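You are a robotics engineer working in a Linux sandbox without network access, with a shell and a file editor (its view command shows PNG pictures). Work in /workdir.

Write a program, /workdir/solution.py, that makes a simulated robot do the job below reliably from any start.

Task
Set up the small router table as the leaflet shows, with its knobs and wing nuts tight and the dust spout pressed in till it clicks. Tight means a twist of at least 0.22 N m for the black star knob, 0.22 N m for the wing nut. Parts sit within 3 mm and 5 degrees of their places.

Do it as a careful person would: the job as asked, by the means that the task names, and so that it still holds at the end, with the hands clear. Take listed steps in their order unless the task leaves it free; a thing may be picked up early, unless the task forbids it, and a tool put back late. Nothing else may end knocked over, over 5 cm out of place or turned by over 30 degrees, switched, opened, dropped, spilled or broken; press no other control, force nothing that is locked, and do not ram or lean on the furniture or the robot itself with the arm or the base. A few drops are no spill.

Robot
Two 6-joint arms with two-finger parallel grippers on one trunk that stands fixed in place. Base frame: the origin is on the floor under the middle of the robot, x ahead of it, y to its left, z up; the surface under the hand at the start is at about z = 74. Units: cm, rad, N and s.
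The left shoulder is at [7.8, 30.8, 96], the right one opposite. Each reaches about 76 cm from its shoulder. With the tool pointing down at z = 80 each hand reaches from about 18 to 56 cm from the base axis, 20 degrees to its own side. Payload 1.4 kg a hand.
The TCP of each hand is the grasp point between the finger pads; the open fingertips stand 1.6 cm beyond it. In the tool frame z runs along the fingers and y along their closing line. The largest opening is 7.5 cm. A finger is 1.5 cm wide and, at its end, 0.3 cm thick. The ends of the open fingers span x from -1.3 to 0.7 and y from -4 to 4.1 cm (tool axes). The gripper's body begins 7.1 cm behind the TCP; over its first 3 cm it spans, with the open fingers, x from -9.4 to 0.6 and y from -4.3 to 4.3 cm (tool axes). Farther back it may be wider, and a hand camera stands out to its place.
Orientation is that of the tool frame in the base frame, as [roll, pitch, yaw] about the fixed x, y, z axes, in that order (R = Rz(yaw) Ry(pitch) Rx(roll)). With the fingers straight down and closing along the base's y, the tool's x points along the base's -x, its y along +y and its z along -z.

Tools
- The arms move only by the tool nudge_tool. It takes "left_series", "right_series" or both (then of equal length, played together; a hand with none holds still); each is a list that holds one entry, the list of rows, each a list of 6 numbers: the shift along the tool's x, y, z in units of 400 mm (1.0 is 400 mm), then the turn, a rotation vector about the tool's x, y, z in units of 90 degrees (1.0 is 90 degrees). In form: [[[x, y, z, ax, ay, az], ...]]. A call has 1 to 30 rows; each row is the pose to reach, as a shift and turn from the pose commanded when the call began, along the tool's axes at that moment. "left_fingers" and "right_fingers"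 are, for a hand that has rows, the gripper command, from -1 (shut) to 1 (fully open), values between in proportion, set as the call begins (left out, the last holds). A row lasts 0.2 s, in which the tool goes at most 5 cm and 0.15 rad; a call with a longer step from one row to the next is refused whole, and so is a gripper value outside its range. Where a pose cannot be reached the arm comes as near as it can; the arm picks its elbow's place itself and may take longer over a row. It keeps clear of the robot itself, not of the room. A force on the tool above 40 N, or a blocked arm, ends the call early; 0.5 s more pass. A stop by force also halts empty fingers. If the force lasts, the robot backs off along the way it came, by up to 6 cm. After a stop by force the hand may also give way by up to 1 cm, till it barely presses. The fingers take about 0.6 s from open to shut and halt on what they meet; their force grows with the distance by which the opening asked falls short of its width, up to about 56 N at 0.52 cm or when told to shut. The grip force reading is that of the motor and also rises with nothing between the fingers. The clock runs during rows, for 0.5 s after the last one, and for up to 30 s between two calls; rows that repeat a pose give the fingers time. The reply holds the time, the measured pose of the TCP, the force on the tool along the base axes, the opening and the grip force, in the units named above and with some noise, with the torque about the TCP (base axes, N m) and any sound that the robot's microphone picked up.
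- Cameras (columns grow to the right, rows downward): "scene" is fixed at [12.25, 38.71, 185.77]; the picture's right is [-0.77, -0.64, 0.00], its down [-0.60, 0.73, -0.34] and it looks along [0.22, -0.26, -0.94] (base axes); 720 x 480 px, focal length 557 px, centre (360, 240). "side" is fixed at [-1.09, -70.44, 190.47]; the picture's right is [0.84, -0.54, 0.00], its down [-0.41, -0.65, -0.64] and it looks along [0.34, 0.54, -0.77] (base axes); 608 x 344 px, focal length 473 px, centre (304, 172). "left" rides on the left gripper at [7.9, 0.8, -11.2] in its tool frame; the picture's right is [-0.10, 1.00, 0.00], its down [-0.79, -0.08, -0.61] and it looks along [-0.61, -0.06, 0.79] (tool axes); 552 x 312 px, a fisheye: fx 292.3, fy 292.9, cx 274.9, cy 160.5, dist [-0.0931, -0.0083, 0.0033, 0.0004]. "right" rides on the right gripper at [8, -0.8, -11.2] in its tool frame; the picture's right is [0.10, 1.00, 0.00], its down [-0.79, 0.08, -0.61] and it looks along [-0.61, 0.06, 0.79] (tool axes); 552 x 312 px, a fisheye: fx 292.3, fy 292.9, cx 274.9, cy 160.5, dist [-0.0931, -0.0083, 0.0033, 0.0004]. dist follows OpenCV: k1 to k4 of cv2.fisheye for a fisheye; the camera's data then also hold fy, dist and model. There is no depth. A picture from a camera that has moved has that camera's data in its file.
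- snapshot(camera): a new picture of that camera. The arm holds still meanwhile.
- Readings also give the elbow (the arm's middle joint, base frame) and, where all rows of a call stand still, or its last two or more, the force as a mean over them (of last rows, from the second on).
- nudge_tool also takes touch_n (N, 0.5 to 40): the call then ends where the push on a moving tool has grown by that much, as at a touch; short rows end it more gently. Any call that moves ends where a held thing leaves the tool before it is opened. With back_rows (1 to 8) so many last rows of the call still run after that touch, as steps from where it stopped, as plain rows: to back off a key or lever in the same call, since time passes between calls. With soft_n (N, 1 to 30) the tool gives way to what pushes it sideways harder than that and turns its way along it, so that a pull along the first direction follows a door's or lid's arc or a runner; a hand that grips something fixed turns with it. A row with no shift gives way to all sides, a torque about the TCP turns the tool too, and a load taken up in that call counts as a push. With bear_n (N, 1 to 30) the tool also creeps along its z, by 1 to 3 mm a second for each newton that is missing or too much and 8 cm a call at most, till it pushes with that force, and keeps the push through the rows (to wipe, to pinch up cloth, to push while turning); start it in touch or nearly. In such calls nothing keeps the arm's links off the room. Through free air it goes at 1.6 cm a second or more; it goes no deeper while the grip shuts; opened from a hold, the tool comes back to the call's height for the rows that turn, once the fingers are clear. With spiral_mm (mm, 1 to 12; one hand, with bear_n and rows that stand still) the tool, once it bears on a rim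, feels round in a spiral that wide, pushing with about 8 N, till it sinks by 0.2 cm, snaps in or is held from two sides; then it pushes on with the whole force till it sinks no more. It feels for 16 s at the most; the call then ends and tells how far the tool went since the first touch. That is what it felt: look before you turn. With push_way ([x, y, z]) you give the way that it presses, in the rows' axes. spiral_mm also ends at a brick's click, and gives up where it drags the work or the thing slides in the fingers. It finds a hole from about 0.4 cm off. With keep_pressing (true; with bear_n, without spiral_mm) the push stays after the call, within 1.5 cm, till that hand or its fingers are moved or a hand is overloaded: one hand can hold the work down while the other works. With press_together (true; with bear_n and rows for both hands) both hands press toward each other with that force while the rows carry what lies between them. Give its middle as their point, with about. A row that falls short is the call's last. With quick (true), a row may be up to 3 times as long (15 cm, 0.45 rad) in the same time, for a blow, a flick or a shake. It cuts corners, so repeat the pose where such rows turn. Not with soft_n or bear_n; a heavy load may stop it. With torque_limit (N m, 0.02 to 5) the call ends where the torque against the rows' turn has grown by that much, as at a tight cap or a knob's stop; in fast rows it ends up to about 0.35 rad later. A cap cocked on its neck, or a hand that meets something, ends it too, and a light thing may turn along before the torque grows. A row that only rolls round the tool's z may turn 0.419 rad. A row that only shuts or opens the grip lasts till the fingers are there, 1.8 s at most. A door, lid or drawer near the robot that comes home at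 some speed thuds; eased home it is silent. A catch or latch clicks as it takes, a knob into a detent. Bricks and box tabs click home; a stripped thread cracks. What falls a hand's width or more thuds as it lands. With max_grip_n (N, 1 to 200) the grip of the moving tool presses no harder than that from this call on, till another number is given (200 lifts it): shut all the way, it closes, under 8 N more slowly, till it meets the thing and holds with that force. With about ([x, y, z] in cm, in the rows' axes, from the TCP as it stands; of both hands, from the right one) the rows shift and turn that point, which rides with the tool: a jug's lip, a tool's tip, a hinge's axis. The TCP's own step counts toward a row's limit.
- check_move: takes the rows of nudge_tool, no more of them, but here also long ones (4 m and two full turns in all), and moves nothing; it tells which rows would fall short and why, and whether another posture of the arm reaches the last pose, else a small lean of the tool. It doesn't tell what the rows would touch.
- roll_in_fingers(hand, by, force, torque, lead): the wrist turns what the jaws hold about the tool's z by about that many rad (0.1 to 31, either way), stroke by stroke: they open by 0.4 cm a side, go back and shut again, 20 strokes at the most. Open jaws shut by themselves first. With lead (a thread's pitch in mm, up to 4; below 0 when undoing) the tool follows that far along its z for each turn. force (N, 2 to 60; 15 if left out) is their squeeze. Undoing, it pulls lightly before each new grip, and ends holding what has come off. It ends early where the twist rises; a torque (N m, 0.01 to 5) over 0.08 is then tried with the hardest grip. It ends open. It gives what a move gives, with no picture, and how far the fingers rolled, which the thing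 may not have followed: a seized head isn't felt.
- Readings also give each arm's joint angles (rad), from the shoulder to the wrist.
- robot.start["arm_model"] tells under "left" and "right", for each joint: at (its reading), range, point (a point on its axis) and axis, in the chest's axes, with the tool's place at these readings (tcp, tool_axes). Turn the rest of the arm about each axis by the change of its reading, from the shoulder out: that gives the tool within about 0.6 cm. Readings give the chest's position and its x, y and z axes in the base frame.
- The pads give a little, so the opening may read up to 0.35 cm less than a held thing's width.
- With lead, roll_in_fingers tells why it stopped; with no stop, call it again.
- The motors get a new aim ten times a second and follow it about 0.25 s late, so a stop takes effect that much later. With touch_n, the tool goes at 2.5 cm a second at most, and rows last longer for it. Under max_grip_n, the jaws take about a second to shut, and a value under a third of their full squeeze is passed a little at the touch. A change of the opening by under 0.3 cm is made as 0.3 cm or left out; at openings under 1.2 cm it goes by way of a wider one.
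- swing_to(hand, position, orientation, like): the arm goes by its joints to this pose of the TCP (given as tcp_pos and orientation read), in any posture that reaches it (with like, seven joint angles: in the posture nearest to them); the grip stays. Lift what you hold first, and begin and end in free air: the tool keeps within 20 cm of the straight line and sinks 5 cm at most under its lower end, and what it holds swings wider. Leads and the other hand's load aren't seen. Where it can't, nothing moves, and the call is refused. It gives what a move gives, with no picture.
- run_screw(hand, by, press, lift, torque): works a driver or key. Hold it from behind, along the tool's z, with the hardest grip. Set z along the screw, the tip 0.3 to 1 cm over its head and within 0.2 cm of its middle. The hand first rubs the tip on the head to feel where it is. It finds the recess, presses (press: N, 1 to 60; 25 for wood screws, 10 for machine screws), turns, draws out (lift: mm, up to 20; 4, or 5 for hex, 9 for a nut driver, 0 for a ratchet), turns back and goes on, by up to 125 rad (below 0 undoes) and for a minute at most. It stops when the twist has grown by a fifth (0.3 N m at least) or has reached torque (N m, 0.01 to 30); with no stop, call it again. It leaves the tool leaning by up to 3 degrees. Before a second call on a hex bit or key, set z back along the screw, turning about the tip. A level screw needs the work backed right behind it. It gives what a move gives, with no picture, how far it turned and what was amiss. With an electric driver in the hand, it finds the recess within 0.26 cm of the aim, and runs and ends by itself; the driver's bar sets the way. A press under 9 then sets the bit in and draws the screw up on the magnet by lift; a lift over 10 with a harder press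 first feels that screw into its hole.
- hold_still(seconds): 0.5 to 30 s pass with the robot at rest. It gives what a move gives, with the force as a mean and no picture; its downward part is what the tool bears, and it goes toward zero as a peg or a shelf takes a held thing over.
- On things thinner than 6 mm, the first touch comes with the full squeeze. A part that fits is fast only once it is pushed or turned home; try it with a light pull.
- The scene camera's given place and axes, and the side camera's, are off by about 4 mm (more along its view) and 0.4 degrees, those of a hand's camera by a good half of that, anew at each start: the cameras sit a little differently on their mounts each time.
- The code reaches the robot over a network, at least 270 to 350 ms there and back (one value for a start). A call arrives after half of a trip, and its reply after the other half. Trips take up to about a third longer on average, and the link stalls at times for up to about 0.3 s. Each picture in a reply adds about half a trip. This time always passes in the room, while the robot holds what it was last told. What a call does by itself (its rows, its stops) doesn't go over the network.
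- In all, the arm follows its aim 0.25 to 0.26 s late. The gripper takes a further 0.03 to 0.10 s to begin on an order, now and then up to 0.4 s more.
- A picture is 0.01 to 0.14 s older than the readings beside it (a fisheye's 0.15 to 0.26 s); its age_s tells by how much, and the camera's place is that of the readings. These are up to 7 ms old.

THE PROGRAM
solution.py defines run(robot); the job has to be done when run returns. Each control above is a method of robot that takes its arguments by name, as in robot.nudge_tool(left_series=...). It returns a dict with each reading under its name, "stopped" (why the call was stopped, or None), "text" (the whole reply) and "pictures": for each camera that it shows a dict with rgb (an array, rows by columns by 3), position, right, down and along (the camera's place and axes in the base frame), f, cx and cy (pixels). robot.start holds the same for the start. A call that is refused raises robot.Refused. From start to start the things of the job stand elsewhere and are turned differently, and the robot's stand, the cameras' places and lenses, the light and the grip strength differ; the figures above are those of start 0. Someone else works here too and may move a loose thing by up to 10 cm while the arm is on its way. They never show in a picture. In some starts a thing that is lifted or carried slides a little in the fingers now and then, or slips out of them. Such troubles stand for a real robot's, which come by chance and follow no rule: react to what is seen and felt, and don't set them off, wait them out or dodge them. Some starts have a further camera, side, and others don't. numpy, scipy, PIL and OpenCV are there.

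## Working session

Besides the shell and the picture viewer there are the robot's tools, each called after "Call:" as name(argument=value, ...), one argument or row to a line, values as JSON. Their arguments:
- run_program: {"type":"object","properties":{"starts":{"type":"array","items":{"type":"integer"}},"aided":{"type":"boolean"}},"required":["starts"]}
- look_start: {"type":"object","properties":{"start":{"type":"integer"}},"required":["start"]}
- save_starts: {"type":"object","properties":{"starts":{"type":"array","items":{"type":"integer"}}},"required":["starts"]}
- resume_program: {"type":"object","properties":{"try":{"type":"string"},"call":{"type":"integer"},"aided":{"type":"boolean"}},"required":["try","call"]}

Start 0 reads:
time_s: 0.0
left_tcp_pos: [28.78, 42.38, 101.12]
left_orientation: [3.129, -0.023, -3.124]
left_wrist_force: [0.1, -0.6, -0.9]
left_moment: [0.0, 0.0, -0.01]
left_width: 7.5
left_gripper_force: 0.1
left_joint angles: [-0.419, 0.122, 0.0, 1.576, 1.459, 1.592, -0.401]
left_elbow: [10.79, 32.09, 122.22]
right_tcp_pos: [31.57, -23.96, 101.3]
right_orientation: [3.127, 0.014, -3.133]
right_wrist_force: [-0.4, -0.5, -0.3]
right_moment: [0.01, 0.0, -0.01]
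right_width: 7.5
right_gripper_force: 0.1
right_joint angles: [0.194, 0.12, 0.0, 1.566, 1.44, 1.56, 0.185]
right_elbow: [11.09, -28.99, 122.2]
chest position: [-0.0, -0.01, 96.02]
chest axes: [[1.0, 0.0, 0.0], [0.0, 1.0, 0.0], [0.0, 0.0, 1.0]]
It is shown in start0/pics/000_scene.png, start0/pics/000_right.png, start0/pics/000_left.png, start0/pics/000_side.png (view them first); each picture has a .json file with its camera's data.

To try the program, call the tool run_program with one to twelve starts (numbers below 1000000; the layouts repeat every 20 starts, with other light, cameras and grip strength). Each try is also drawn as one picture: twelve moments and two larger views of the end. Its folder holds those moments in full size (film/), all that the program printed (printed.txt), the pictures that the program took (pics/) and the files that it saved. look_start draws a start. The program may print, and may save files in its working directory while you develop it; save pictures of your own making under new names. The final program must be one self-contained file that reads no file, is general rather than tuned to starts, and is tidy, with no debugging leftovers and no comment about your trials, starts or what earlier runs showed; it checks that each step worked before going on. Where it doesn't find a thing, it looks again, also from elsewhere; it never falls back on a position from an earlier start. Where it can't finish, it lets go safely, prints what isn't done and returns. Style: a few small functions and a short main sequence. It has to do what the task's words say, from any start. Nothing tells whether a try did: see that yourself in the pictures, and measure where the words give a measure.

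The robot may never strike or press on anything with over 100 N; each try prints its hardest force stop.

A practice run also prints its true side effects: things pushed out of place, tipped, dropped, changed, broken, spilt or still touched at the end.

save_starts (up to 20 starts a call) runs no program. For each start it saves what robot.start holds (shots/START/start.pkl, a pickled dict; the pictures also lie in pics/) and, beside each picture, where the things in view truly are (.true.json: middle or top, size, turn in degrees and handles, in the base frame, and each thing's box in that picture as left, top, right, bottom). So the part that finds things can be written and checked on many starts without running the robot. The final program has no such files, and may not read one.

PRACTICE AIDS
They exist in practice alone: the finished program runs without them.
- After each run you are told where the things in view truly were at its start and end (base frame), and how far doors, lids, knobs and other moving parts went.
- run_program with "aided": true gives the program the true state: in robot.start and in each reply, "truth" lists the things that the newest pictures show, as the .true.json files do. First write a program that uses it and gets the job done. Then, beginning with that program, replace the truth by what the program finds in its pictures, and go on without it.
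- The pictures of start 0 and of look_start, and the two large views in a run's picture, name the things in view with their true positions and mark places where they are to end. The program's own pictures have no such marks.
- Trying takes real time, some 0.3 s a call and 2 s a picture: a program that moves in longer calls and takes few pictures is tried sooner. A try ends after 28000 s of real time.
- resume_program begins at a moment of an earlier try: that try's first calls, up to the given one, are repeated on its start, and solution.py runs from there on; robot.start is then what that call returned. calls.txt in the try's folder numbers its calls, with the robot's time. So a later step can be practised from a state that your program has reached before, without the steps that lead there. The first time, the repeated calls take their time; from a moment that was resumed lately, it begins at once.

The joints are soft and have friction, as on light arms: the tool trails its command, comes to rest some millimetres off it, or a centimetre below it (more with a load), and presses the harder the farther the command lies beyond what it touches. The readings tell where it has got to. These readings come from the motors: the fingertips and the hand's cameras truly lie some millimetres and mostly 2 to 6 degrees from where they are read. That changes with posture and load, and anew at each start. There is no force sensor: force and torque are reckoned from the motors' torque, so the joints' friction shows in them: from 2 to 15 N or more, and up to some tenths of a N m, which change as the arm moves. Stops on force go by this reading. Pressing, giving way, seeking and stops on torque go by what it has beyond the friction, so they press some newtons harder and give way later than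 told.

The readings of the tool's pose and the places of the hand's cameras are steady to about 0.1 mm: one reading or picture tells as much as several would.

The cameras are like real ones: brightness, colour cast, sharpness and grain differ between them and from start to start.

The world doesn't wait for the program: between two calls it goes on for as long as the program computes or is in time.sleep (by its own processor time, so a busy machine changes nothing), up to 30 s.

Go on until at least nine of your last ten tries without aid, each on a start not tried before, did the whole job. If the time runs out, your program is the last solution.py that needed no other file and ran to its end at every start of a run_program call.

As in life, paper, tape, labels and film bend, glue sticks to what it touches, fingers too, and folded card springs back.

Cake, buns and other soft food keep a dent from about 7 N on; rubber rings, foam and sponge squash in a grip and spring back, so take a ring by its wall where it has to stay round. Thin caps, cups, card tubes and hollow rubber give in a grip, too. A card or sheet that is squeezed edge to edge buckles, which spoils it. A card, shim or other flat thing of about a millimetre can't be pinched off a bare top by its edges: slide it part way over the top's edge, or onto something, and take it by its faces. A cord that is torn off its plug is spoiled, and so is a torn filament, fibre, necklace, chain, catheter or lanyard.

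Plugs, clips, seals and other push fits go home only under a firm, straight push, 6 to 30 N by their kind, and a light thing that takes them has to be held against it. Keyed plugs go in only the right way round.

```bash
cd /workdir; ls -laR . | head -50; cat start0/pics/*.json; nproc; free -g; python3 -c "import cv2, scipy, numpy, sys; print(cv2.__version__, scipy.__version__, numpy.__version__, sys.version)"; pip list 2>/dev/null
```

```text
.:
total 16
drwxr-xr-x  4 agent agent 4096 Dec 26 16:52 .
drwxr-xr-x 22 root  root  4096 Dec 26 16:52 ..
drwxr-xr-x  2 agent agent 4096 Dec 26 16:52 pics
drwxr-xr-x  3 agent agent 4096 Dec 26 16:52 start0

./pics:
total 8
drwxr-xr-x 2 agent agent 4096 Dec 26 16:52 .
drwxr-xr-x 4 agent agent 4096 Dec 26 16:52 ..

./start0:
total 12
drwxr-xr-x 3 agent agent 4096 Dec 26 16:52 .
drwxr-xr-x 4 agent agent 4096 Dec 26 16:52 ..
drwxr-xr-x 2 agent agent 4096 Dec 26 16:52 pics

./start0/pics:
total 1328
drwxr-xr-x 2 agent agent   4096 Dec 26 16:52 .
drwxr-xr-x 3 agent agent   4096 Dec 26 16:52 ..
-rw-r--r-- 1 agent agent    274 Jan  1  1970 000_left.json
-rw-r--r-- 1 agent agent 241260 Jan  1  1970 000_left.png
-rw-r--r-- 1 agent agent    274 Jan  1  1970 000_right.json
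-rw-r--r-- 1 agent agent 232669 Jan  1  1970 000_right.png
-rw-r--r-- 1 agent agent    197 Jan  1  1970 000_scene.json
-rw-r--r-- 1 agent agent 528485 Jan  1  1970 000_scene.png
-rw-r--r-- 1 agent agent    197 Jan  1  1970 000_side.json
-rw-r--r-- 1 agent agent 326193 Jan  1  1970 000_side.png
{"position": [21.11, 42.98, 112.44], "right": [0.0812, 0.9967, 0.0115], "down": [0.8021, -0.0722, 0.5929], "along": [0.5917, -0.0389, -0.8053], "f": 292.3, "cx": 274.9, "cy": 160.5, "fy": 292.9, "dist": [-0.0931, -0.0083, 0.0033, 0.0004], "model": "fisheye", "age_s": 0.165}{"position": [23.45, -25.04, 112.28], "right": [-0.1073, 0.9942, 0.0136], "down": [0.7773, 0.0754, 0.6245], "along": [0.6199, 0.0776, -0.7808], "f": 292.3, "cx": 274.9, "cy": 160.5, "fy": 292.9, "dist": [-0.0931, -0.0083, 0.0033, 0.0004], "model": "fisheye", "age_s": 0.173}{"position": [12.25, 38.71, 185.77], "right": [-0.7718, -0.6359, 0.0], "down": [-0.5979, 0.7256, -0.3407], "along": [0.2166, -0.2629, -0.9402], "f": 557.2, "cx": 360.0, "cy": 240.0, "age_s": 0.032}{"position": [-1.09, -70.44, 190.47], "right": [0.8443, -0.5359, 0.0], "down": [-0.4137, -0.6516, -0.6358], "along": [0.3408, 0.5368, -0.7718], "f": 472.6, "cx": 304.0, "cy": 172.0, "age_s": 0.043}2
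               total        used        free      shared  buff/cache   available
Mem:               3           0           3           0           0           3
Swap:              0           0           0
4.12.0 1.16.1 2.3.5 3.13.15 (main, Aug  5 2026, 12:25:43) [GCC 15.3.0]
```

View /workdir/start0/pics/000_scene.png

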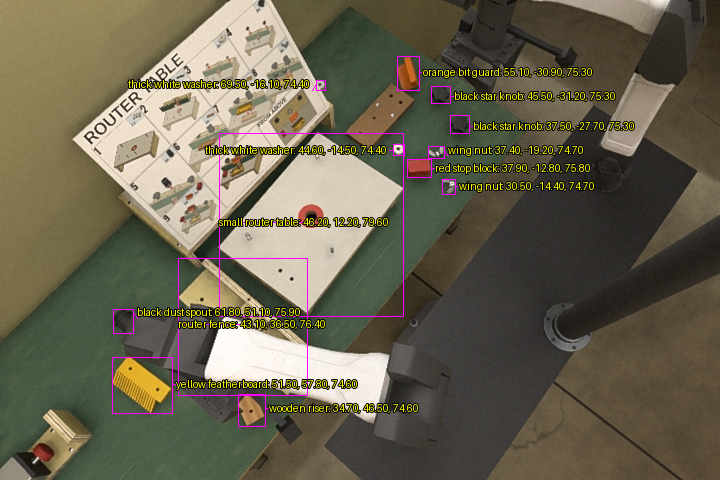

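View /workdir/start0/pics/000_right.png

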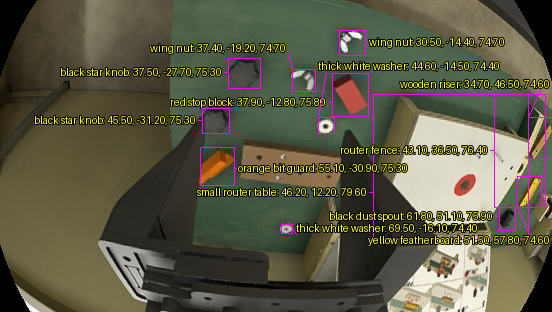

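View /workdir/start0/pics/000_left.png

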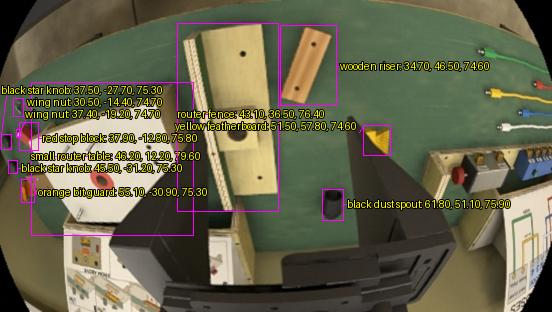

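View /workdir/start0/pics/000_side.png

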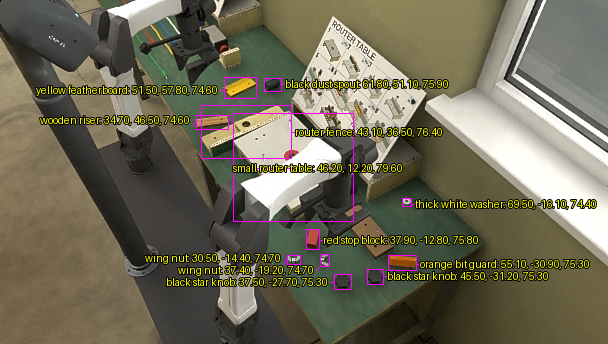

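Call:
save_starts(
  starts=[0,1,2,3,4,5,6,7,8,9,10,11,12,13,14,15,16,17,18,19],
)

```text
shots/0: start.pkl, pics/000_scene.true.json, pics/000_right.true.json, pics/000_left.true.json, pics/000_side.true.json
shots/1: start.pkl, pics/000_scene.true.json, pics/000_right.true.json, pics/000_left.true.json, pics/000_side.true.json
shots/2: start.pkl, pics/000_scene.true.json, pics/000_right.true.json, pics/000_left.true.json, pics/000_side.true.json
shots/3: start.pkl, pics/000_scene.true.json, pics/000_right.true.json, pics/000_left.true.json, pics/000_side.true.json
shots/4: start.pkl, pics/000_scene.true.json, pics/000_right.true.json, pics/000_left.true.json, pics/000_side.true.json
shots/5: start.pkl, pics/000_scene.true.json, pics/000_right.true.json, pics/000_left.true.json, pics/000_side.true.json
shots/6: start.pkl, pics/000_scene.true.json, pics/000_right.true.json, pics/000_left.true.json, pics/000_side.true.json
shots/7: start.pkl, pics/000_scene.true.json, pics/000_right.true.json, pics/000_left.true.json, pics/000_side.true.json
shots/8: start.pkl, pics/000_scene.true.json, pics/000_right.true.json, pics/000_left.true.json, pics/000_side.true.json
shots/9: start.pkl, pics/000_scene.true.json, pics/000_right.true.json, pics/000_left.true.json, pics/000_side.true.json
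shots/10: start.pkl, pics/000_scene.true.json, pics/000_right.true.json, pics/000_left.true.json, pics/000_side.true.json
shots/11: start.pkl, pics/000_scene.true.json, pics/000_right.true.json, pics/000_left.true.json, pics/000_side.true.json
shots/12: start.pkl, pics/000_scene.true.json, pics/000_right.true.json, pics/000_left.true.json, pics/000_side.true.json
shots/13: start.pkl, pics/000_scene.true.json, pics/000_right.true.json, pics/000_left.true.json, pics/000_side.true.json
shots/14: start.pkl, pics/000_scene.true.json, pics/000_right.true.json, pics/000_left.true.json, pics/000_side.true.json
shots/15: start.pkl, pics/000_scene.true.json, pics/000_right.true.json, pics/000_left.true.json, pics/000_side.true.json
shots/16: start.pkl, pics/000_scene.true.json, pics/000_right.true.json, pics/000_left.true.json, pics/000_side.true.json
shots/17: start.pkl, pics/000_scene.true.json, pics/000_right.true.json, pics/000_left.true.json, pics/000_side.true.json
shots/18: start.pkl, pics/000_scene.true.json, pics/000_right.true.json, pics/000_left.true.json, pics/000_side.true.json
shots/19: start.pkl, pics/000_scene.true.json, pics/000_right.true.json, pics/000_left.true.json, pics/000_side.true.json
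```

```bash
cd /workdir; ls -R shots/0; cat shots/0/pics/000_scene.true.json; echo; python3 -c "
import pickle
s=pickle.load(open('shots/0/start.pkl','rb'))
for k,v in s.items():
    if k=='pictures':
        for c,p in v.items(): print(c,{a:(b if a!='rgb' else b.shape) for a,b in p.items()})
    else: print(k,v)
"
```

```text
shots/0:
pics
start.pkl

shots/0/pics:
000_left.json
000_left.png
000_left.true.json
000_right.json
000_right.png
000_right.true.json
000_scene.json
000_scene.png
000_scene.true.json
000_side.json
000_side.png
000_side.true.json
{"time_s": 0.0, "things": [{"name": "small router table", "centre": [46.2, 12.2, 79.6], "size": [32.0, 22.0, 11.2], "yaw": -87.0, "tilt": 0, "foot_top_z": [74.0, 85.2], "box": [219, 133, 403, 316]}, {"name": "router fence", "centre": [43.1, 36.5, 76.4], "size": [30.0, 9.4, 4.8], "yaw": 0.0, "tilt": 0, "foot_top_z": [74.0, 78.8], "box": [178, 258, 307, 395]}, {"name": "orange bit guard", "centre": [55.1, -30.9, 75.3], "size": [7.0, 4.0, 3.6], "yaw": 141.0, "tilt": 21, "foot_top_z": [72.9, 77.7], "box": [397, 56, 419, 90]}, {"name": "red stop block", "centre": [37.9, -12.8, 75.8], "size": [2.8, 4.8, 3.6], "yaw": -45.0, "tilt": 0, "foot_top_z": [74.0, 77.6], "box": [407, 159, 431, 177]}, {"name": "wooden riser", "centre": [34.7, 46.5, 74.6], "size": [11.0, 3.6, 1.2], "yaw": -21.0, "tilt": 0, "foot_top_z": [74.0, 75.2], "box": [238, 394, 265, 426]}, {"name": "yellow featherboard", "centre": [51.5, 57.8, 74.6], "size": [11.0, 5.6, 1.2], "yaw": 5.0, "tilt": 0, "foot_top_z": [74.0, 75.2], "box": [112, 357, 172, 413]}, {"name": "thick white washer", "centre": [44.6, -14.5, 74.4], "size": [2.4, 2.3, 0.8], "yaw": -84.0, "tilt": 0, "foot_top_z": [74.0, 74.8], "box": [393, 144, 404, 155]}, {"name": "thick white washer", "centre": [69.5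, -16.1, 74.4], "size": [2.4, 2.3, 0.8], "yaw": -118.0, "tilt": 0, "foot_top_z": [74.0, 74.8], "box": [316, 80, 325, 90]}, {"name": "black dust spout", "centre": [61.8, 51.1, 75.9], "size": [4.0, 4.0, 5.2], "yaw": 178.0, "tilt": 94, "foot_top_z": [73.7, 78.1], "box": [113, 309, 133, 333]}, {"name": "black star knob", "centre": [37.5, -27.7, 75.3], "size": [3.6, 4.2, 2.6], "yaw": 117.0, "tilt": 0, "foot_top_z": [74.0, 76.6], "box": [450, 115, 469, 133]}, {"name": "wing nut", "centre": [37.4, -19.2, 74.7], "size": [3.6, 1.4, 2.2], "yaw": 59.0, "tilt": 90, "foot_top_z": [74.0, 75.4], "box": [428, 146, 444, 158]}, {"name": "black star knob", "centre": [45.5, -31.2, 75.3], "size": [3.6, 4.2, 2.6], "yaw": -180.0, "tilt": 0, "foot_top_z": [74.0, 76.6], "box": [431, 86, 450, 103]}, {"name": "wing nut", "centre": [30.5, -14.4, 74.7], "size": [3.6, 1.4, 2.2], "yaw": 149.0, "tilt": 90, "foot_top_z": [74.0, 75.4], "box": [442, 179, 455, 194]}]}
stopped None
text time_s: 0.0
left_tcp_pos: [28.78, 42.38, 101.12]
left_orientation: [3.129, -0.023, -3.124]
left_wrist_force: [0.1, -0.6, -0.9]
left_moment: [0.0, 0.0, -0.01]
left_width: 7.5
left_gripper_force: 0.1
left_joint angles: [-0.419, 0.122, 0.0, 1.576, 1.459, 1.592, -0.401]
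left_elbow: [10.79, 32.09, 122.22]
right_tcp_pos: [31.57, -23.96, 101.3]
right_orientation: [3.127, 0.014, -3.133]
right_wrist_force: [-0.4, -0.5, -0.3]
right_moment: [0.01, 0.0, -0.01]
right_width: 7.5
right_gripper_force: 0.1
right_joint angles: [0.194, 0.12, 0.0, 1.566, 1.44, 1.56, 0.185]
right_elbow: [11.09, -28.99, 122.2]
chest position: [-0.0, -0.01, 96.02]
chest axes: [[1.0, 0.0, 0.0], [0.0, 1.0, 0.0], [0.0, 0.0, 1.0]]
time_s 0.0
left_tcp_pos [28.78, 42.38, 101.12]
left_orientation [3.129, -0.023, -3.124]
left_wrist_force [0.1, -0.6, -0.9]
left_moment [0.0, 0.0, -0.01]
left_width 7.5
left_gripper_force 0.1
left_joint angles [-0.419, 0.122, 0.0, 1.576, 1.459, 1.592, -0.401]
left_elbow [10.79, 32.09, 122.22]
right_tcp_pos [31.57, -23.96, 101.3]
right_orientation [3.127, 0.014, -3.133]
right_wrist_force [-0.4, -0.5, -0.3]
right_moment [0.01, 0.0, -0.01]
right_width 7.5
right_gripper_force 0.1
right_joint angles [0.194, 0.12, 0.0, 1.566, 1.44, 1.56, 0.185]
right_elbow [11.09, -28.99, 122.2]
chest position [-0.0, -0.01, 96.02]
chest axes [[1.0, 0.0, 0.0], [0.0, 1.0, 0.0], [0.0, 0.0, 1.0]]
scene {'position': array([ 12.25,  38.71, 185.77]), 'right': array([-0.7718, -0.6359,  0.    ]), 'down': array([-0.5979,  0.7256, -0.3407]), 'along': array([ 0.2166, -0.2629, -0.9402]), 'f': 557.2, 'cx': 360.0, 'cy': 240.0, 'age_s': 0.032, 'rgb': (480, 720, 3)}
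right {'position': array([ 23.45, -25.04, 112.28]), 'right': array([-0.1073,  0.9942,  0.0136]), 'down': array([0.7773, 0.0754, 0.6245]), 'along': array([ 0.6199,  0.0776, -0.7808]), 'f': 292.3, 'cx': 274.9, 'cy': 160.5, 'fy': 292.9, 'dist': array([-0.0931, -0.0083,  0.0033,  0.0004]), 'model': 'fisheye', 'age_s': 0.173, 'rgb': (312, 552, 3)}
left {'position': array([ 21.11,  42.98, 112.44]), 'right': array([0.0812, 0.9967, 0.0115]), 'down': array([ 0.8021, -0.0722,  0.5929]), 'along': array([ 0.5917, -0.0389, -0.8053]), 'f': 292.3, 'cx': 274.9, 'cy': 160.5, 'fy': 292.9, 'dist': array([-0.0931, -0.0083,  0.0033,  0.0004]), 'model': 'fisheye', 'age_s': 0.165, 'rgb': (312, 552, 3)}
side {'position': array([ -1.09, -70.44, 190.47]), 'right': array([ 0.8443, -0.5359,  0.    ]), 'down': array([-0.4137, -0.6516, -0.6358]), 'along': array([ 0.3408,  0.5368, -0.7718]), 'f': 472.6, 'cx': 304.0, 'cy': 172.0, 'age_s': 0.043, 'rgb': (344, 608, 3)}
arm_model {'left': {'at': [-0.41818, 0.12217, 0.0, 1.57621, 1.45927, 1.59122, -0.40143], 'range': [[-2.58309, 3.01942], [-1.53589, 2.05949], [0.0, 0.0], [0.03491, 3.05433], [-1.53589, 1.53589], [0.03491, 3.10669], [-2.05949, 2.05949]], 'point': [[6.0, 30.0, -4.09], [7.83, 30.81, 0.0], [7.83, 30.81, 0.0], [10.77, 32.12, 26.2], [33.67, 42.29, 29.04], [37.17, 43.85, 21.58], [33.48, 42.29, 18.11]], 'axis': [[0.0, 0.0, -1.0], [-0.406, 0.9139, 0.0], [0.0, 0.0, 0.0], [-0.406, 0.9139, 0.0], [-0.406, 0.9139, 0.0], [0.9137, 0.406, -0.016], [0.0229, -0.0123, 0.9997]], 'slides': [False, False, False, False, False, False, False], 'tcp': [28.78, 42.38, 5.12], 'tool_axes': [[-0.9996, -0.0167, 0.0227], [-0.0164, 0.9998, 0.0126], [-0.0229, 0.0123, -0.9997]]}, 'right': {'at': [0.1946, 0.11956, 0.0, 1.56539, 1.43937, 1.55963, 0.185], 'range': [[-2.58309, 3.01942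], [-1.53589, 2.05949], [0.0, 0.0], [0.03491, 3.05433], [-1.53589, 1.53589], [0.03491, 3.10669], [-2.05949, 2.05949]], 'point': [[6.0, -30.0, -4.09], [7.96, -29.61, 0.0], [7.96, -29.61, 0.0], [11.05, -29.0, 26.21], [35.61, -24.16, 29.38], [39.61, -23.38, 22.05], [35.78, -24.09, 18.45]], 'axis': [[0.0, 0.0, 1.0], [-0.1933, 0.9811, 0.0], [0.0, 0.0, 0.0], [-0.1933, 0.9811, 0.0], [-0.1933, 0.9811, 0.0], [-0.981, -0.1933, -0.0172], [0.0147, 0.0143, -0.9998]], 'slides': [False, False, False, False, False, False, False], 'tcp': [31.58, -23.95, 5.29], 'tool_axes': [[-0.9998, -0.0095, -0.0148], [-0.0098, 0.9999, 0.0142], [0.0147, 0.0143, -0.9998]]}}
```

View /workdir/shots/0/pics/000_scene.png

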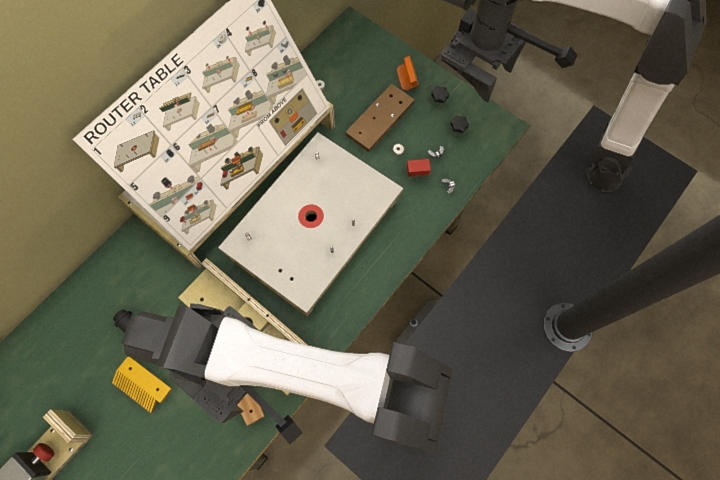

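```bash
cd /workdir; mkdir -p view; python3 -c "
import cv2, numpy as np
for g in range(0,20,6):
    ims=[cv2.putText(cv2.imread(f'shots/{i}/pics/000_scene.png'),str(i),(10,40),0,1.3,(0,255,255),2) for i in range(g,min(g+6,20))]
    while len(ims)<6: ims.append(np.zeros_like(ims[0]))
    print([i.shape for i in ims])
    ims=[cv2.resize(i,(720,480)) for i in ims]
    cv2.imwrite(f'view/m{g}.png',np.vstack([np.hstack(ims[k:k+2]) for k in (0,2,4)]))
"
python3 - <<'E'
import json,glob,pickle
for i in range(20):
    T={}
    for c in ['scene','side','left','right']:
        try: d=json.load(open(f'/workdir/shots/{i}/pics/000_{c}.true.json'))
        except: continue
        for t in d['things']: T[(t['name'],tuple(t['centre']))]=t
    s=pickle.load(open(f'/workdir/shots/{i}/start.pkl','rb'))
    print('START',i, list(s['pictures']), s['left_tcp_pos'], s['right_tcp_pos'], s['chest position'], s['pictures']['scene']['position'], s['pictures']['scene']['f'], s['pictures']['left']['f'])
    print('   '+' | '.join(f"{k[0].split()[-1]} {t['centre']} {t['yaw']:.0f}/{t['tilt']}" for k,t in sorted(T.items())))
E
```

```text
[(480, 720, 3), (480, 720, 3), (480, 720, 3), (480, 720, 3), (480, 720, 3), (480, 720, 3)]
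[(480, 720, 3), (480, 720, 3), (480, 720, 3), (480, 720, 3), (480, 720, 3), (480, 720, 3)]
[(480, 720, 3), (480, 720, 3), (480, 720, 3), (480, 720, 3), (480, 720, 3), (480, 720, 3)]
[(480, 720, 3), (480, 720, 3), (480, 720, 3), (480, 720, 3), (480, 720, 3), (480, 720, 3)]
START 0 ['scene', 'right', 'left', 'side'] [28.78, 42.38, 101.12] [31.57, -23.96, 101.3] [-0.0, -0.01, 96.02] [ 12.25  38.71 185.77] 557.2 292.3
   spout [61.8, 51.1, 75.9] 178/94 | knob [37.5, -27.7, 75.3] 117/0 | knob [45.5, -31.2, 75.3] -180/0 | guard [55.1, -30.9, 75.3] 141/21 | block [37.9, -12.8, 75.8] -45/0 | fence [43.1, 36.5, 76.4] 0/0 | table [46.2, 12.2, 79.6] -87/0 | washer [44.6, -14.5, 74.4] -84/0 | washer [69.5, -16.1, 74.4] -118/0 | nut [30.5, -14.4, 74.7] 149/90 | nut [37.4, -19.2, 74.7] 59/90 | riser [34.7, 46.5, 74.6] -21/0 | featherboard [51.5, 57.8, 74.6] 5/0
START 1 ['scene', 'right', 'left', 'side'] [30.22, 15.03, 101.22] [26.45, -45.72, 100.87] [0.02, 0.01, 96.01] [  6.19   7.13 199.31] 534.1 292.3
   spout [58.4, 73.0, 75.9] -10/94 | knob [30.8, -23.3, 75.3] -96/0 | knob [42.7, -19.2, 75.3] -57/0 | guard [37.5, -5.2, 75.3] 0/21 | block [36.1, -15.1, 75.8] 18/0 | fence [48.1, 49.9, 76.4] -4/0 | leaflet [69.3, 22.0, 96.3] -90/0 | table [40.1, 22.8, 79.6] -84/0 | washer [27.7, -11.3, 74.4] -96/0 | washer [56.2, 4.7, 74.4] -142/0 | nut [44.9, -5.2, 74.7] 139/90 | nut [64.8, -8.5, 74.7] 108/90 | riser [34.2, 70.8, 74.6] 80/0 | featherboard [44.9, 60.7, 74.6] 8/0
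START 2 ['scene', 'right', 'left', 'side'] [29.77, 15.56, 101.23] [30.83, -13.13, 101.3] [0.01, 0.0, 96.0] [ 59.07  28.11 195.98] 518.8 292.3
   spout [61.8, 56.2, 75.9] 148/94 | knob [32.0, -19.6, 75.3] 45/0 | knob [37.0, -11.2, 75.3] -117/0 | guard [53.3, -17.9, 76.1] -151/7 | block [29.1, -7.9, 75.8] -37/0 | fence [37.6, 41.8, 76.4] 1/0 | leaflet [64.3, 17.0, 96.3] -90/0 | table [35.3, 16.8, 79.6] -92/0 | washer [22.3, -4.4, 74.4] -9/0 | washer [51.4, 10.4, 74.4] -52/0 | nut [25.6, -18.3, 74.7] 177/90 | nut [51.4, -29.5, 74.7] -52/90 | riser [37.4, 71.4, 74.6] -172/0 | featherboard [48.4, 62.0, 74.6] -158/0
START 3 ['scene', 'right', 'left', 'side'] [28.29, 43.05, 101.01] [29.24, -16.32, 101.24] [0.01, 0.0, 96.02] [ 59.28  48.69 194.2 ] 455.7 292.3
   spout [39.8, 50.4, 75.9] -20/94 | knob [45.0, -6.4, 75.3] -84/0 | knob [45.8, -26.5, 75.3] -122/0 | guard [48.4, -14.7, 75.3] 61/21 | block [60.9, -26.9, 75.8] 64/0 | fence [48.8, 40.9, 76.4] 2/0 | table [48.6, 16.2, 79.6] -87/0 | washer [35.6, -6.0, 74.4] 91/0 | washer [40.6, -16.1, 74.4] -98/0 | nut [32.8, -0.5, 74.7] 109/90 | nut [37.3, -26.1, 74.7] -76/90 | riser [38.2, 69.0, 74.6] 130/0 | featherboard [57.3, 54.0, 74.6] -85/0
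START 4 ['scene', 'right', 'left', 'side'] [28.71, 42.69, 100.89] [32.7, -22.26, 101.28] [0.01, 0.0, 96.01] [  6.44  40.31 221.81] 659.4 292.3
   spout [65.9, 56.3, 75.9] -128/94 | knob [41.3, -4.6, 75.3] 2/0 | knob [48.7, -20.9, 75.3] -116/0 | guard [37.5, -27.2, 75.3] -175/21 | block [45.1, -14.0, 75.8] 114/0 | fence [48.6, 41.9, 76.4] -5/0 | table [51.5, 16.6, 79.6] -91/0 | washer [36.1, 19.5, 74.4] 126/0 | washer [57.0, -27.6, 74.4] -100/0 | nut [38.6, -12.5, 74.7] 2/90 | nut [40.9, -21.7, 74.7] 91/90 | riser [40.9, 63.2, 74.6] 108/0 | featherboard [50.7, 60.2, 74.6] -88/0
START 5 ['scene', 'right', 'left', 'side'] [27.95, 44.14, 100.94] [28.44, -17.18, 101.27] [0.0, -0.01, 95.99] [ 12.8   44.3  190.56] 448.8 292.3
   spout [66.4, 59.8, 75.9] -80/94 | knob [37.6, -7.9, 75.3] 1/0 | knob [61.0, -27.3, 75.3] -76/0 | guard [49.0, -24.0, 75.3] 162/21 | block [64.0, -16.7, 75.4] -139/90 | fence [52.7, 44.1, 76.4] 16/0 | table [46.9, 14.6, 79.6] -91/0 | washer [36.7, -21.1, 74.4] -146/0 | washer [43.2, -11.3, 74.4] 144/0 | nut [30.4, 8.1, 74.7] 87/90 | nut [72.1, -11.5, 74.7] -131/90 | riser [40.0, 66.8, 74.6] 121/0 | featherboard [50.6, 60.9, 74.6] 76/0
START 6 ['scene', 'right', 'left', 'side'] [27.63, 43.49, 100.9] [29.86, -15.84, 101.86] [-0.0, -0.01, 95.99] [ 10.72  37.15 189.46] 583.7 292.3
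   spout [72.5, 42.9, 75.9] 57/94 | knob [42.3, -23.1, 75.3] 125/0 | knob [44.9, -10.8, 75.3] 164/0 | guard [39.8, -34.1, 75.3] 66/21 | block [64.4, -18.9, 75.4] -38/46 | fence [48.2, 40.6, 76.4] -174/0 | table [50.3, 14.7, 79.6] 91/0 | washer [34.4, -17.8, 74.4] -42/0 | washer [52.6, -32.5, 74.4] 151/0 | nut [36.7, -6.5, 74.7] 13/90 | nut [63.6, -7.5, 74.7] -82/90 | riser [44.6, 52.9, 74.6] 171/0 | featherboard [65.6, 58.3, 74.6] 130/0
START 7 ['scene', 'right', 'left', 'side'] [26.0, 46.1, 100.93] [30.53, -13.35, 101.38] [-0.02, -0.0, 96.0] [ 11.93  40.7  189.8 ] 548.5 292.3
   spout [62.6, 60.6, 75.9] 179/94 | knob [44.5, -5.6, 75.3] -49/0 | knob [47.9, 3.0, 75.3] 65/0 | guard [39.8, -21.1, 75.3] -126/21 | block [63.9, -21.1, 75.8] -20/0 | fence [49.1, 47.2, 76.4] -1/0 | table [49.9, 24.1, 79.6] -87/0 | washer [34.2, 5.9, 74.4] 132/0 | washer [50.7, -8.1, 74.4] -106/0 | nut [36.1, -3.7, 74.7] 97/90 | nut [44.6, -13.4, 74.7] -75/90 | riser [40.9, 68.2, 74.6] 80/0 | featherboard [52.5, 62.7, 74.6] -110/0
START 8 ['scene', 'right', 'left', 'side'] [27.02, 44.69, 100.96] [30.4, -15.2, 101.42] [-0.0, 0.01, 96.01] [ 67.29   4.25 193.31] 482.7 292.3
   spout [38.0, 56.2, 75.9] -57/94 | knob [42.4, -7.3, 75.3] -129/0 | knob [49.4, -3.0, 75.3] 179/0 | guard [42.3, -25.7, 75.3] -104/21 | block [49.8, -9.9, 75.8] 164/0 | fence [50.3, 42.9, 76.4] 10/0 | table [46.4, 17.2, 79.6] -91/0 | washer [70.4, -24.5, 74.4] -54/0 | washer [71.1, -8.0, 74.4] -54/0 | nut [40.4, -14.3, 74.7] 137/90 | nut [52.8, -22.4, 74.7] 178/90 | riser [48.9, 68.6, 74.6] -89/0 | featherboard [76.0, 48.4, 74.6] -101/0
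START 9 ['scene', 'right', 'left', 'side'] [24.62, 47.64, 100.96] [27.37, -44.79, 101.0] [0.01, 0.01, 95.98] [ -6.31  32.28 229.25] 659.4 292.3
   spout [62.8, 64.7, 75.9] -138/94 | knob [36.7, -0.9, 75.3] -154/0 | knob [51.9, -22.9, 75.3] 81/0 | guard [37.9, -19.2, 75.3] -109/21 | block [42.3, -11.2, 75.8] -16/0 | fence [42.9, 46.6, 76.4] 0/0 | table [45.7, 23.7, 79.6] -88/0 | washer [30.7, -18.0, 74.4] 79/0 | washer [48.8, 3.7, 74.4] -135/0 | nut [32.9, -8.5, 74.7] 175/90 | nut [66.5, -16.9, 74.7] 25/90 | riser [30.4, 67.3, 74.6] 104/0 | featherboard [42.2, 60.5, 74.6] 18/0
START 10 ['scene', 'right', 'left', 'side'] [25.06, 47.2, 101.0] [26.97, -45.04, 101.11] [-0.01, 0.01, 95.99] [ 59.8   36.17 205.5 ] 437.4 292.3
   spout [73.1, 59.6, 75.9] 25/94 | knob [32.4, 6.7, 75.3] -100/0 | knob [46.1, -15.5, 75.3] 97/0 | guard [47.8, -4.5, 75.3] 51/21 | block [37.8, -21.4, 75.8] -125/0 | fence [48.6, 51.9, 76.4] 0/0 | table [49.6, 27.5, 79.6] -84/0 | washer [35.8, -9.7, 74.4] 137/0 | washer [43.9, 6.7, 74.4] 166/0 | nut [53.1, -19.3, 74.7] -28/90 | nut [67.4, -6.5, 74.7] 159/90 | riser [39.0, 63.0, 74.6] -153/0 | featherboard [63.0, 77.8, 74.6] -156/0
START 11 ['scene', 'right', 'left', 'side'] [22.29, 50.33, 100.7] [26.49, -5.0, 101.37] [-0.0, -0.01, 96.0] [ 13.07  36.19 188.34] 618.0 292.3
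   spout [72.4, 65.0, 75.9] -51/94 | knob [47.3, 8.3, 75.3] 99/0 | knob [49.2, -12.9, 75.3] 91/0 | guard [44.7, -3.2, 75.3] 122/21 | block [63.1, 9.5, 75.8] -171/0 | fence [50.1, 58.3, 76.4] 7/0 | table [44.8, 32.2, 79.6] -84/0 | washer [33.8, 8.5, 74.4] -107/0 | washer [44.6, -6.3, 74.4] -24/0 | nut [35.1, -4.0, 74.7] -42/90 | nut [35.4, -14.9, 74.7] -23/90 | riser [36.2, 74.2, 74.6] 59/0 | featherboard [48.7, 77.5, 74.6] -56/0
START 12 ['scene', 'right', 'left', 'side'] [23.58, 49.19, 100.97] [26.45, -7.68, 101.23] [-0.02, -0.01, 96.02] [  1.59  51.29 221.25] 659.4 292.3
   spout [51.3, 72.4, 75.9] 110/94 | knob [27.7, -7.2, 75.3] 116/0 | knob [41.7, 1.3, 75.3] -58/0 | guard [43.3, -8.2, 75.3] -101/21 | block [55.1, -12.3, 75.8] -21/0 | fence [42.1, 57.0, 76.4] -7/0 | table [42.3, 28.5, 79.6] -83/0 | washer [35.6, -13.1, 74.4] -17/0 | washer [37.8, -5.6, 74.4] -158/0 | nut [33.4, 3.5, 74.7] -104/90 | nut [69.6, 3.4, 74.7] 116/90 | riser [31.3, 75.6, 74.6] 70/0 | featherboard [40.5, 74.5, 74.6] -89/0
START 13 ['scene', 'right', 'left', 'side'] [30.64, 24.8, 101.26] [28.9, -42.0, 100.97] [0.01, -0.02, 96.0] [  6.17   6.17 197.24] 563.0 292.3
   spout [38.5, 50.3, 75.9] -11/94 | knob [38.3, 21.9, 75.3] 29/0 | knob [53.1, 3.9, 75.3] 48/0 | guard [44.4, -10.7, 75.3] -128/21 | block [45.1, 1.5, 75.8] -111/0 | fence [63.8, 60.4, 76.4] 90/0 | table [55.0, 26.7, 79.6] -95/0 | washer [47.2, -19.4, 74.4] 118/0 | washer [48.1, -4.4, 74.4] -146/0 | nut [54.4, -16.7, 74.7] -95/90 | nut [57.9, -10.2, 74.7] -126/90 | riser [49.4, 71.3, 74.6] -6/0 | featherboard [47.0, 55.1, 74.6] 78/0
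START 14 ['scene', 'right', 'left', 'side'] [26.12, 47.14, 101.36] [26.83, -45.43, 101.02] [-0.0, -0.01, 96.0] [ 13.43  23.55 203.57] 570.4 292.3
   spout [72.3, 58.5, 75.9] -11/94 | knob [35.5, -8.6, 75.3] 145/0 | knob [48.7, 2.7, 75.3] -102/0 | guard [69.4, -4.6, 75.3] -147/21 | block [42.5, -4.7, 75.8] 66/0 | fence [49.0, 53.5, 76.4] -6/0 | table [48.9, 28.2, 79.6] -82/0 | washer [45.1, -17.6, 74.4] -155/0 | washer [49.9, -16.8, 74.4] -61/0 | nut [53.1, -11.0, 74.7] -103/90 | nut [71.2, -14.1, 74.7] -46/90 | riser [38.8, 78.5, 74.6] -146/0 | featherboard [52.0, 68.8, 74.6] 29/0
START 15 ['scene', 'right', 'left', 'side'] [25.7, 9.84, 101.27] [30.03, -14.55, 101.24] [-0.0, -0.0, 96.0] [  9.83  18.63 189.33] 659.4 292.3
   spout [67.3, 46.4, 75.9] 67/94 | knob [41.6, -18.7, 75.3] 76/0 | knob [52.4, -27.9, 75.3] 98/0 | guard [36.4, -8.5, 75.3] 84/21 | block [63.6, -11.2, 75.8] -61/0 | fence [43.0, 53.1, 76.4] 87/0 | leaflet [69.3, 17.0, 96.3] -90/0 | table [44.7, 17.5, 79.6] -87/0 | washer [29.4, -5.9, 74.4] -77/0 | washer [61.0, -17.5, 74.4] -35/0 | nut [41.1, -4.2, 74.7] -21/90 | nut [42.8, -11.6, 74.7] -110/90 | riser [31.8, 43.3, 74.6] 110/0 | featherboard [58.9, 66.6, 74.6] -29/0
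START 16 ['scene', 'right', 'left', 'side'] [24.99, 47.67, 100.96] [25.02, -10.21, 101.25] [-0.0, 0.02, 95.99] [ 14.26  25.84 191.76] 659.4 292.3
   spout [55.7, 57.3, 75.9] 82/94 | knob [39.1, 1.2, 75.3] -70/0 | knob [49.6, -23.1, 75.3] -179/0 | guard [28.2, 8.6, 75.3] -76/21 | block [60.9, -4.4, 75.8] -17/0 | fence [44.5, 47.4, 76.4] 0/0 | table [45.5, 22.3, 79.6] -91/0 | washer [28.2, -20.4, 74.4] -176/0 | washer [37.4, -5.7, 74.4] 82/0 | nut [31.5, -3.7, 74.7] -86/90 | nut [71.4, -13.0, 74.7] 136/90 | riser [52.3, 67.6, 74.6] -102/0 | featherboard [34.6, 70.1, 74.6] 59/0
START 17 ['scene', 'right', 'left', 'side'] [27.63, 44.55, 100.9] [24.92, -48.08, 101.18] [0.0, 0.0, 96.0] [ 18.82  15.7  195.1 ] 514.0 292.3
   spout [55.1, 58.9, 75.9] 66/94 | knob [40.4, -13.5, 75.3] -11/0 | knob [66.9, -32.6, 75.3] -107/0 | guard [54.5, -14.9, 75.3] -20/21 | block [72.4, -22.7, 75.8] -175/0 | fence [52.9, 37.8, 76.4] -2/0 | table [54.5, 14.5, 79.6] -89/0 | washer [39.7, 10.3, 74.4] -80/0 | washer [47.9, -14.7, 74.4] 116/0 | nut [42.5, -33.3, 74.7] 21/90 | nut [51.9, -28.3, 74.7] 110/90 | riser [46.7, 46.8, 74.6] 176/0 | featherboard [69.2, 54.7, 74.6] 151/0
START 18 ['scene', 'right', 'left', 'side'] [28.42, 18.24, 101.12] [26.46, -5.6, 101.34] [-0.0, -0.01, 96.01] [  4.45  19.32 192.78] 565.7 292.3
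   spout [50.4, 57.8, 75.9] 76/94 | knob [25.2, 1.6, 75.3] -88/0 | knob [28.6, -6.1, 75.3] -175/0 | guard [53.5, -5.8, 76.1] -158/7 | block [61.8, -15.3, 75.8] 21/0 | fence [38.1, 46.6, 76.4] 3/0 | leaflet [64.3, 22.0, 96.3] -90/0 | table [39.0, 23.4, 79.6] -88/0 | washer [23.1, 20.7, 74.4] 99/0 | washer [37.1, -12.8, 74.4] -142/0 | nut [24.6, -24.2, 74.7] -160/90 | nut [37.3, -0.8, 74.7] 80/90 | riser [35.5, 66.8, 74.6] 112/0 | featherboard [49.7, 69.8, 74.6] -92/0
START 19 ['scene', 'right', 'left', 'side'] [25.69, 46.83, 100.92] [26.41, -45.42, 100.85] [0.0, -0.0, 96.01] [ 18.88   9.7  199.17] 540.4 292.3
   spout [50.2, 71.4, 75.9] -153/94 | knob [40.5, -2.0, 75.3] 1/0 | knob [49.3, -11.0, 75.3] 176/0 | guard [65.8, -2.4, 75.3] -162/21 | block [54.8, -21.7, 75.8] 53/0 | fence [65.2, 56.0, 76.4] 177/0 | table [49.7, 26.0, 79.6] -93/0 | washer [32.4, -23.8, 74.4] 42/0 | washer [73.8, -9.8, 74.4] 7/0 | nut [35.5, 4.2, 74.7] 157/90 | nut [66.2, -9.5, 74.7] -168/90 | riser [33.0, 33.5, 74.6] 104/0 | featherboard [40.2, 59.5, 74.6] -109/0
```

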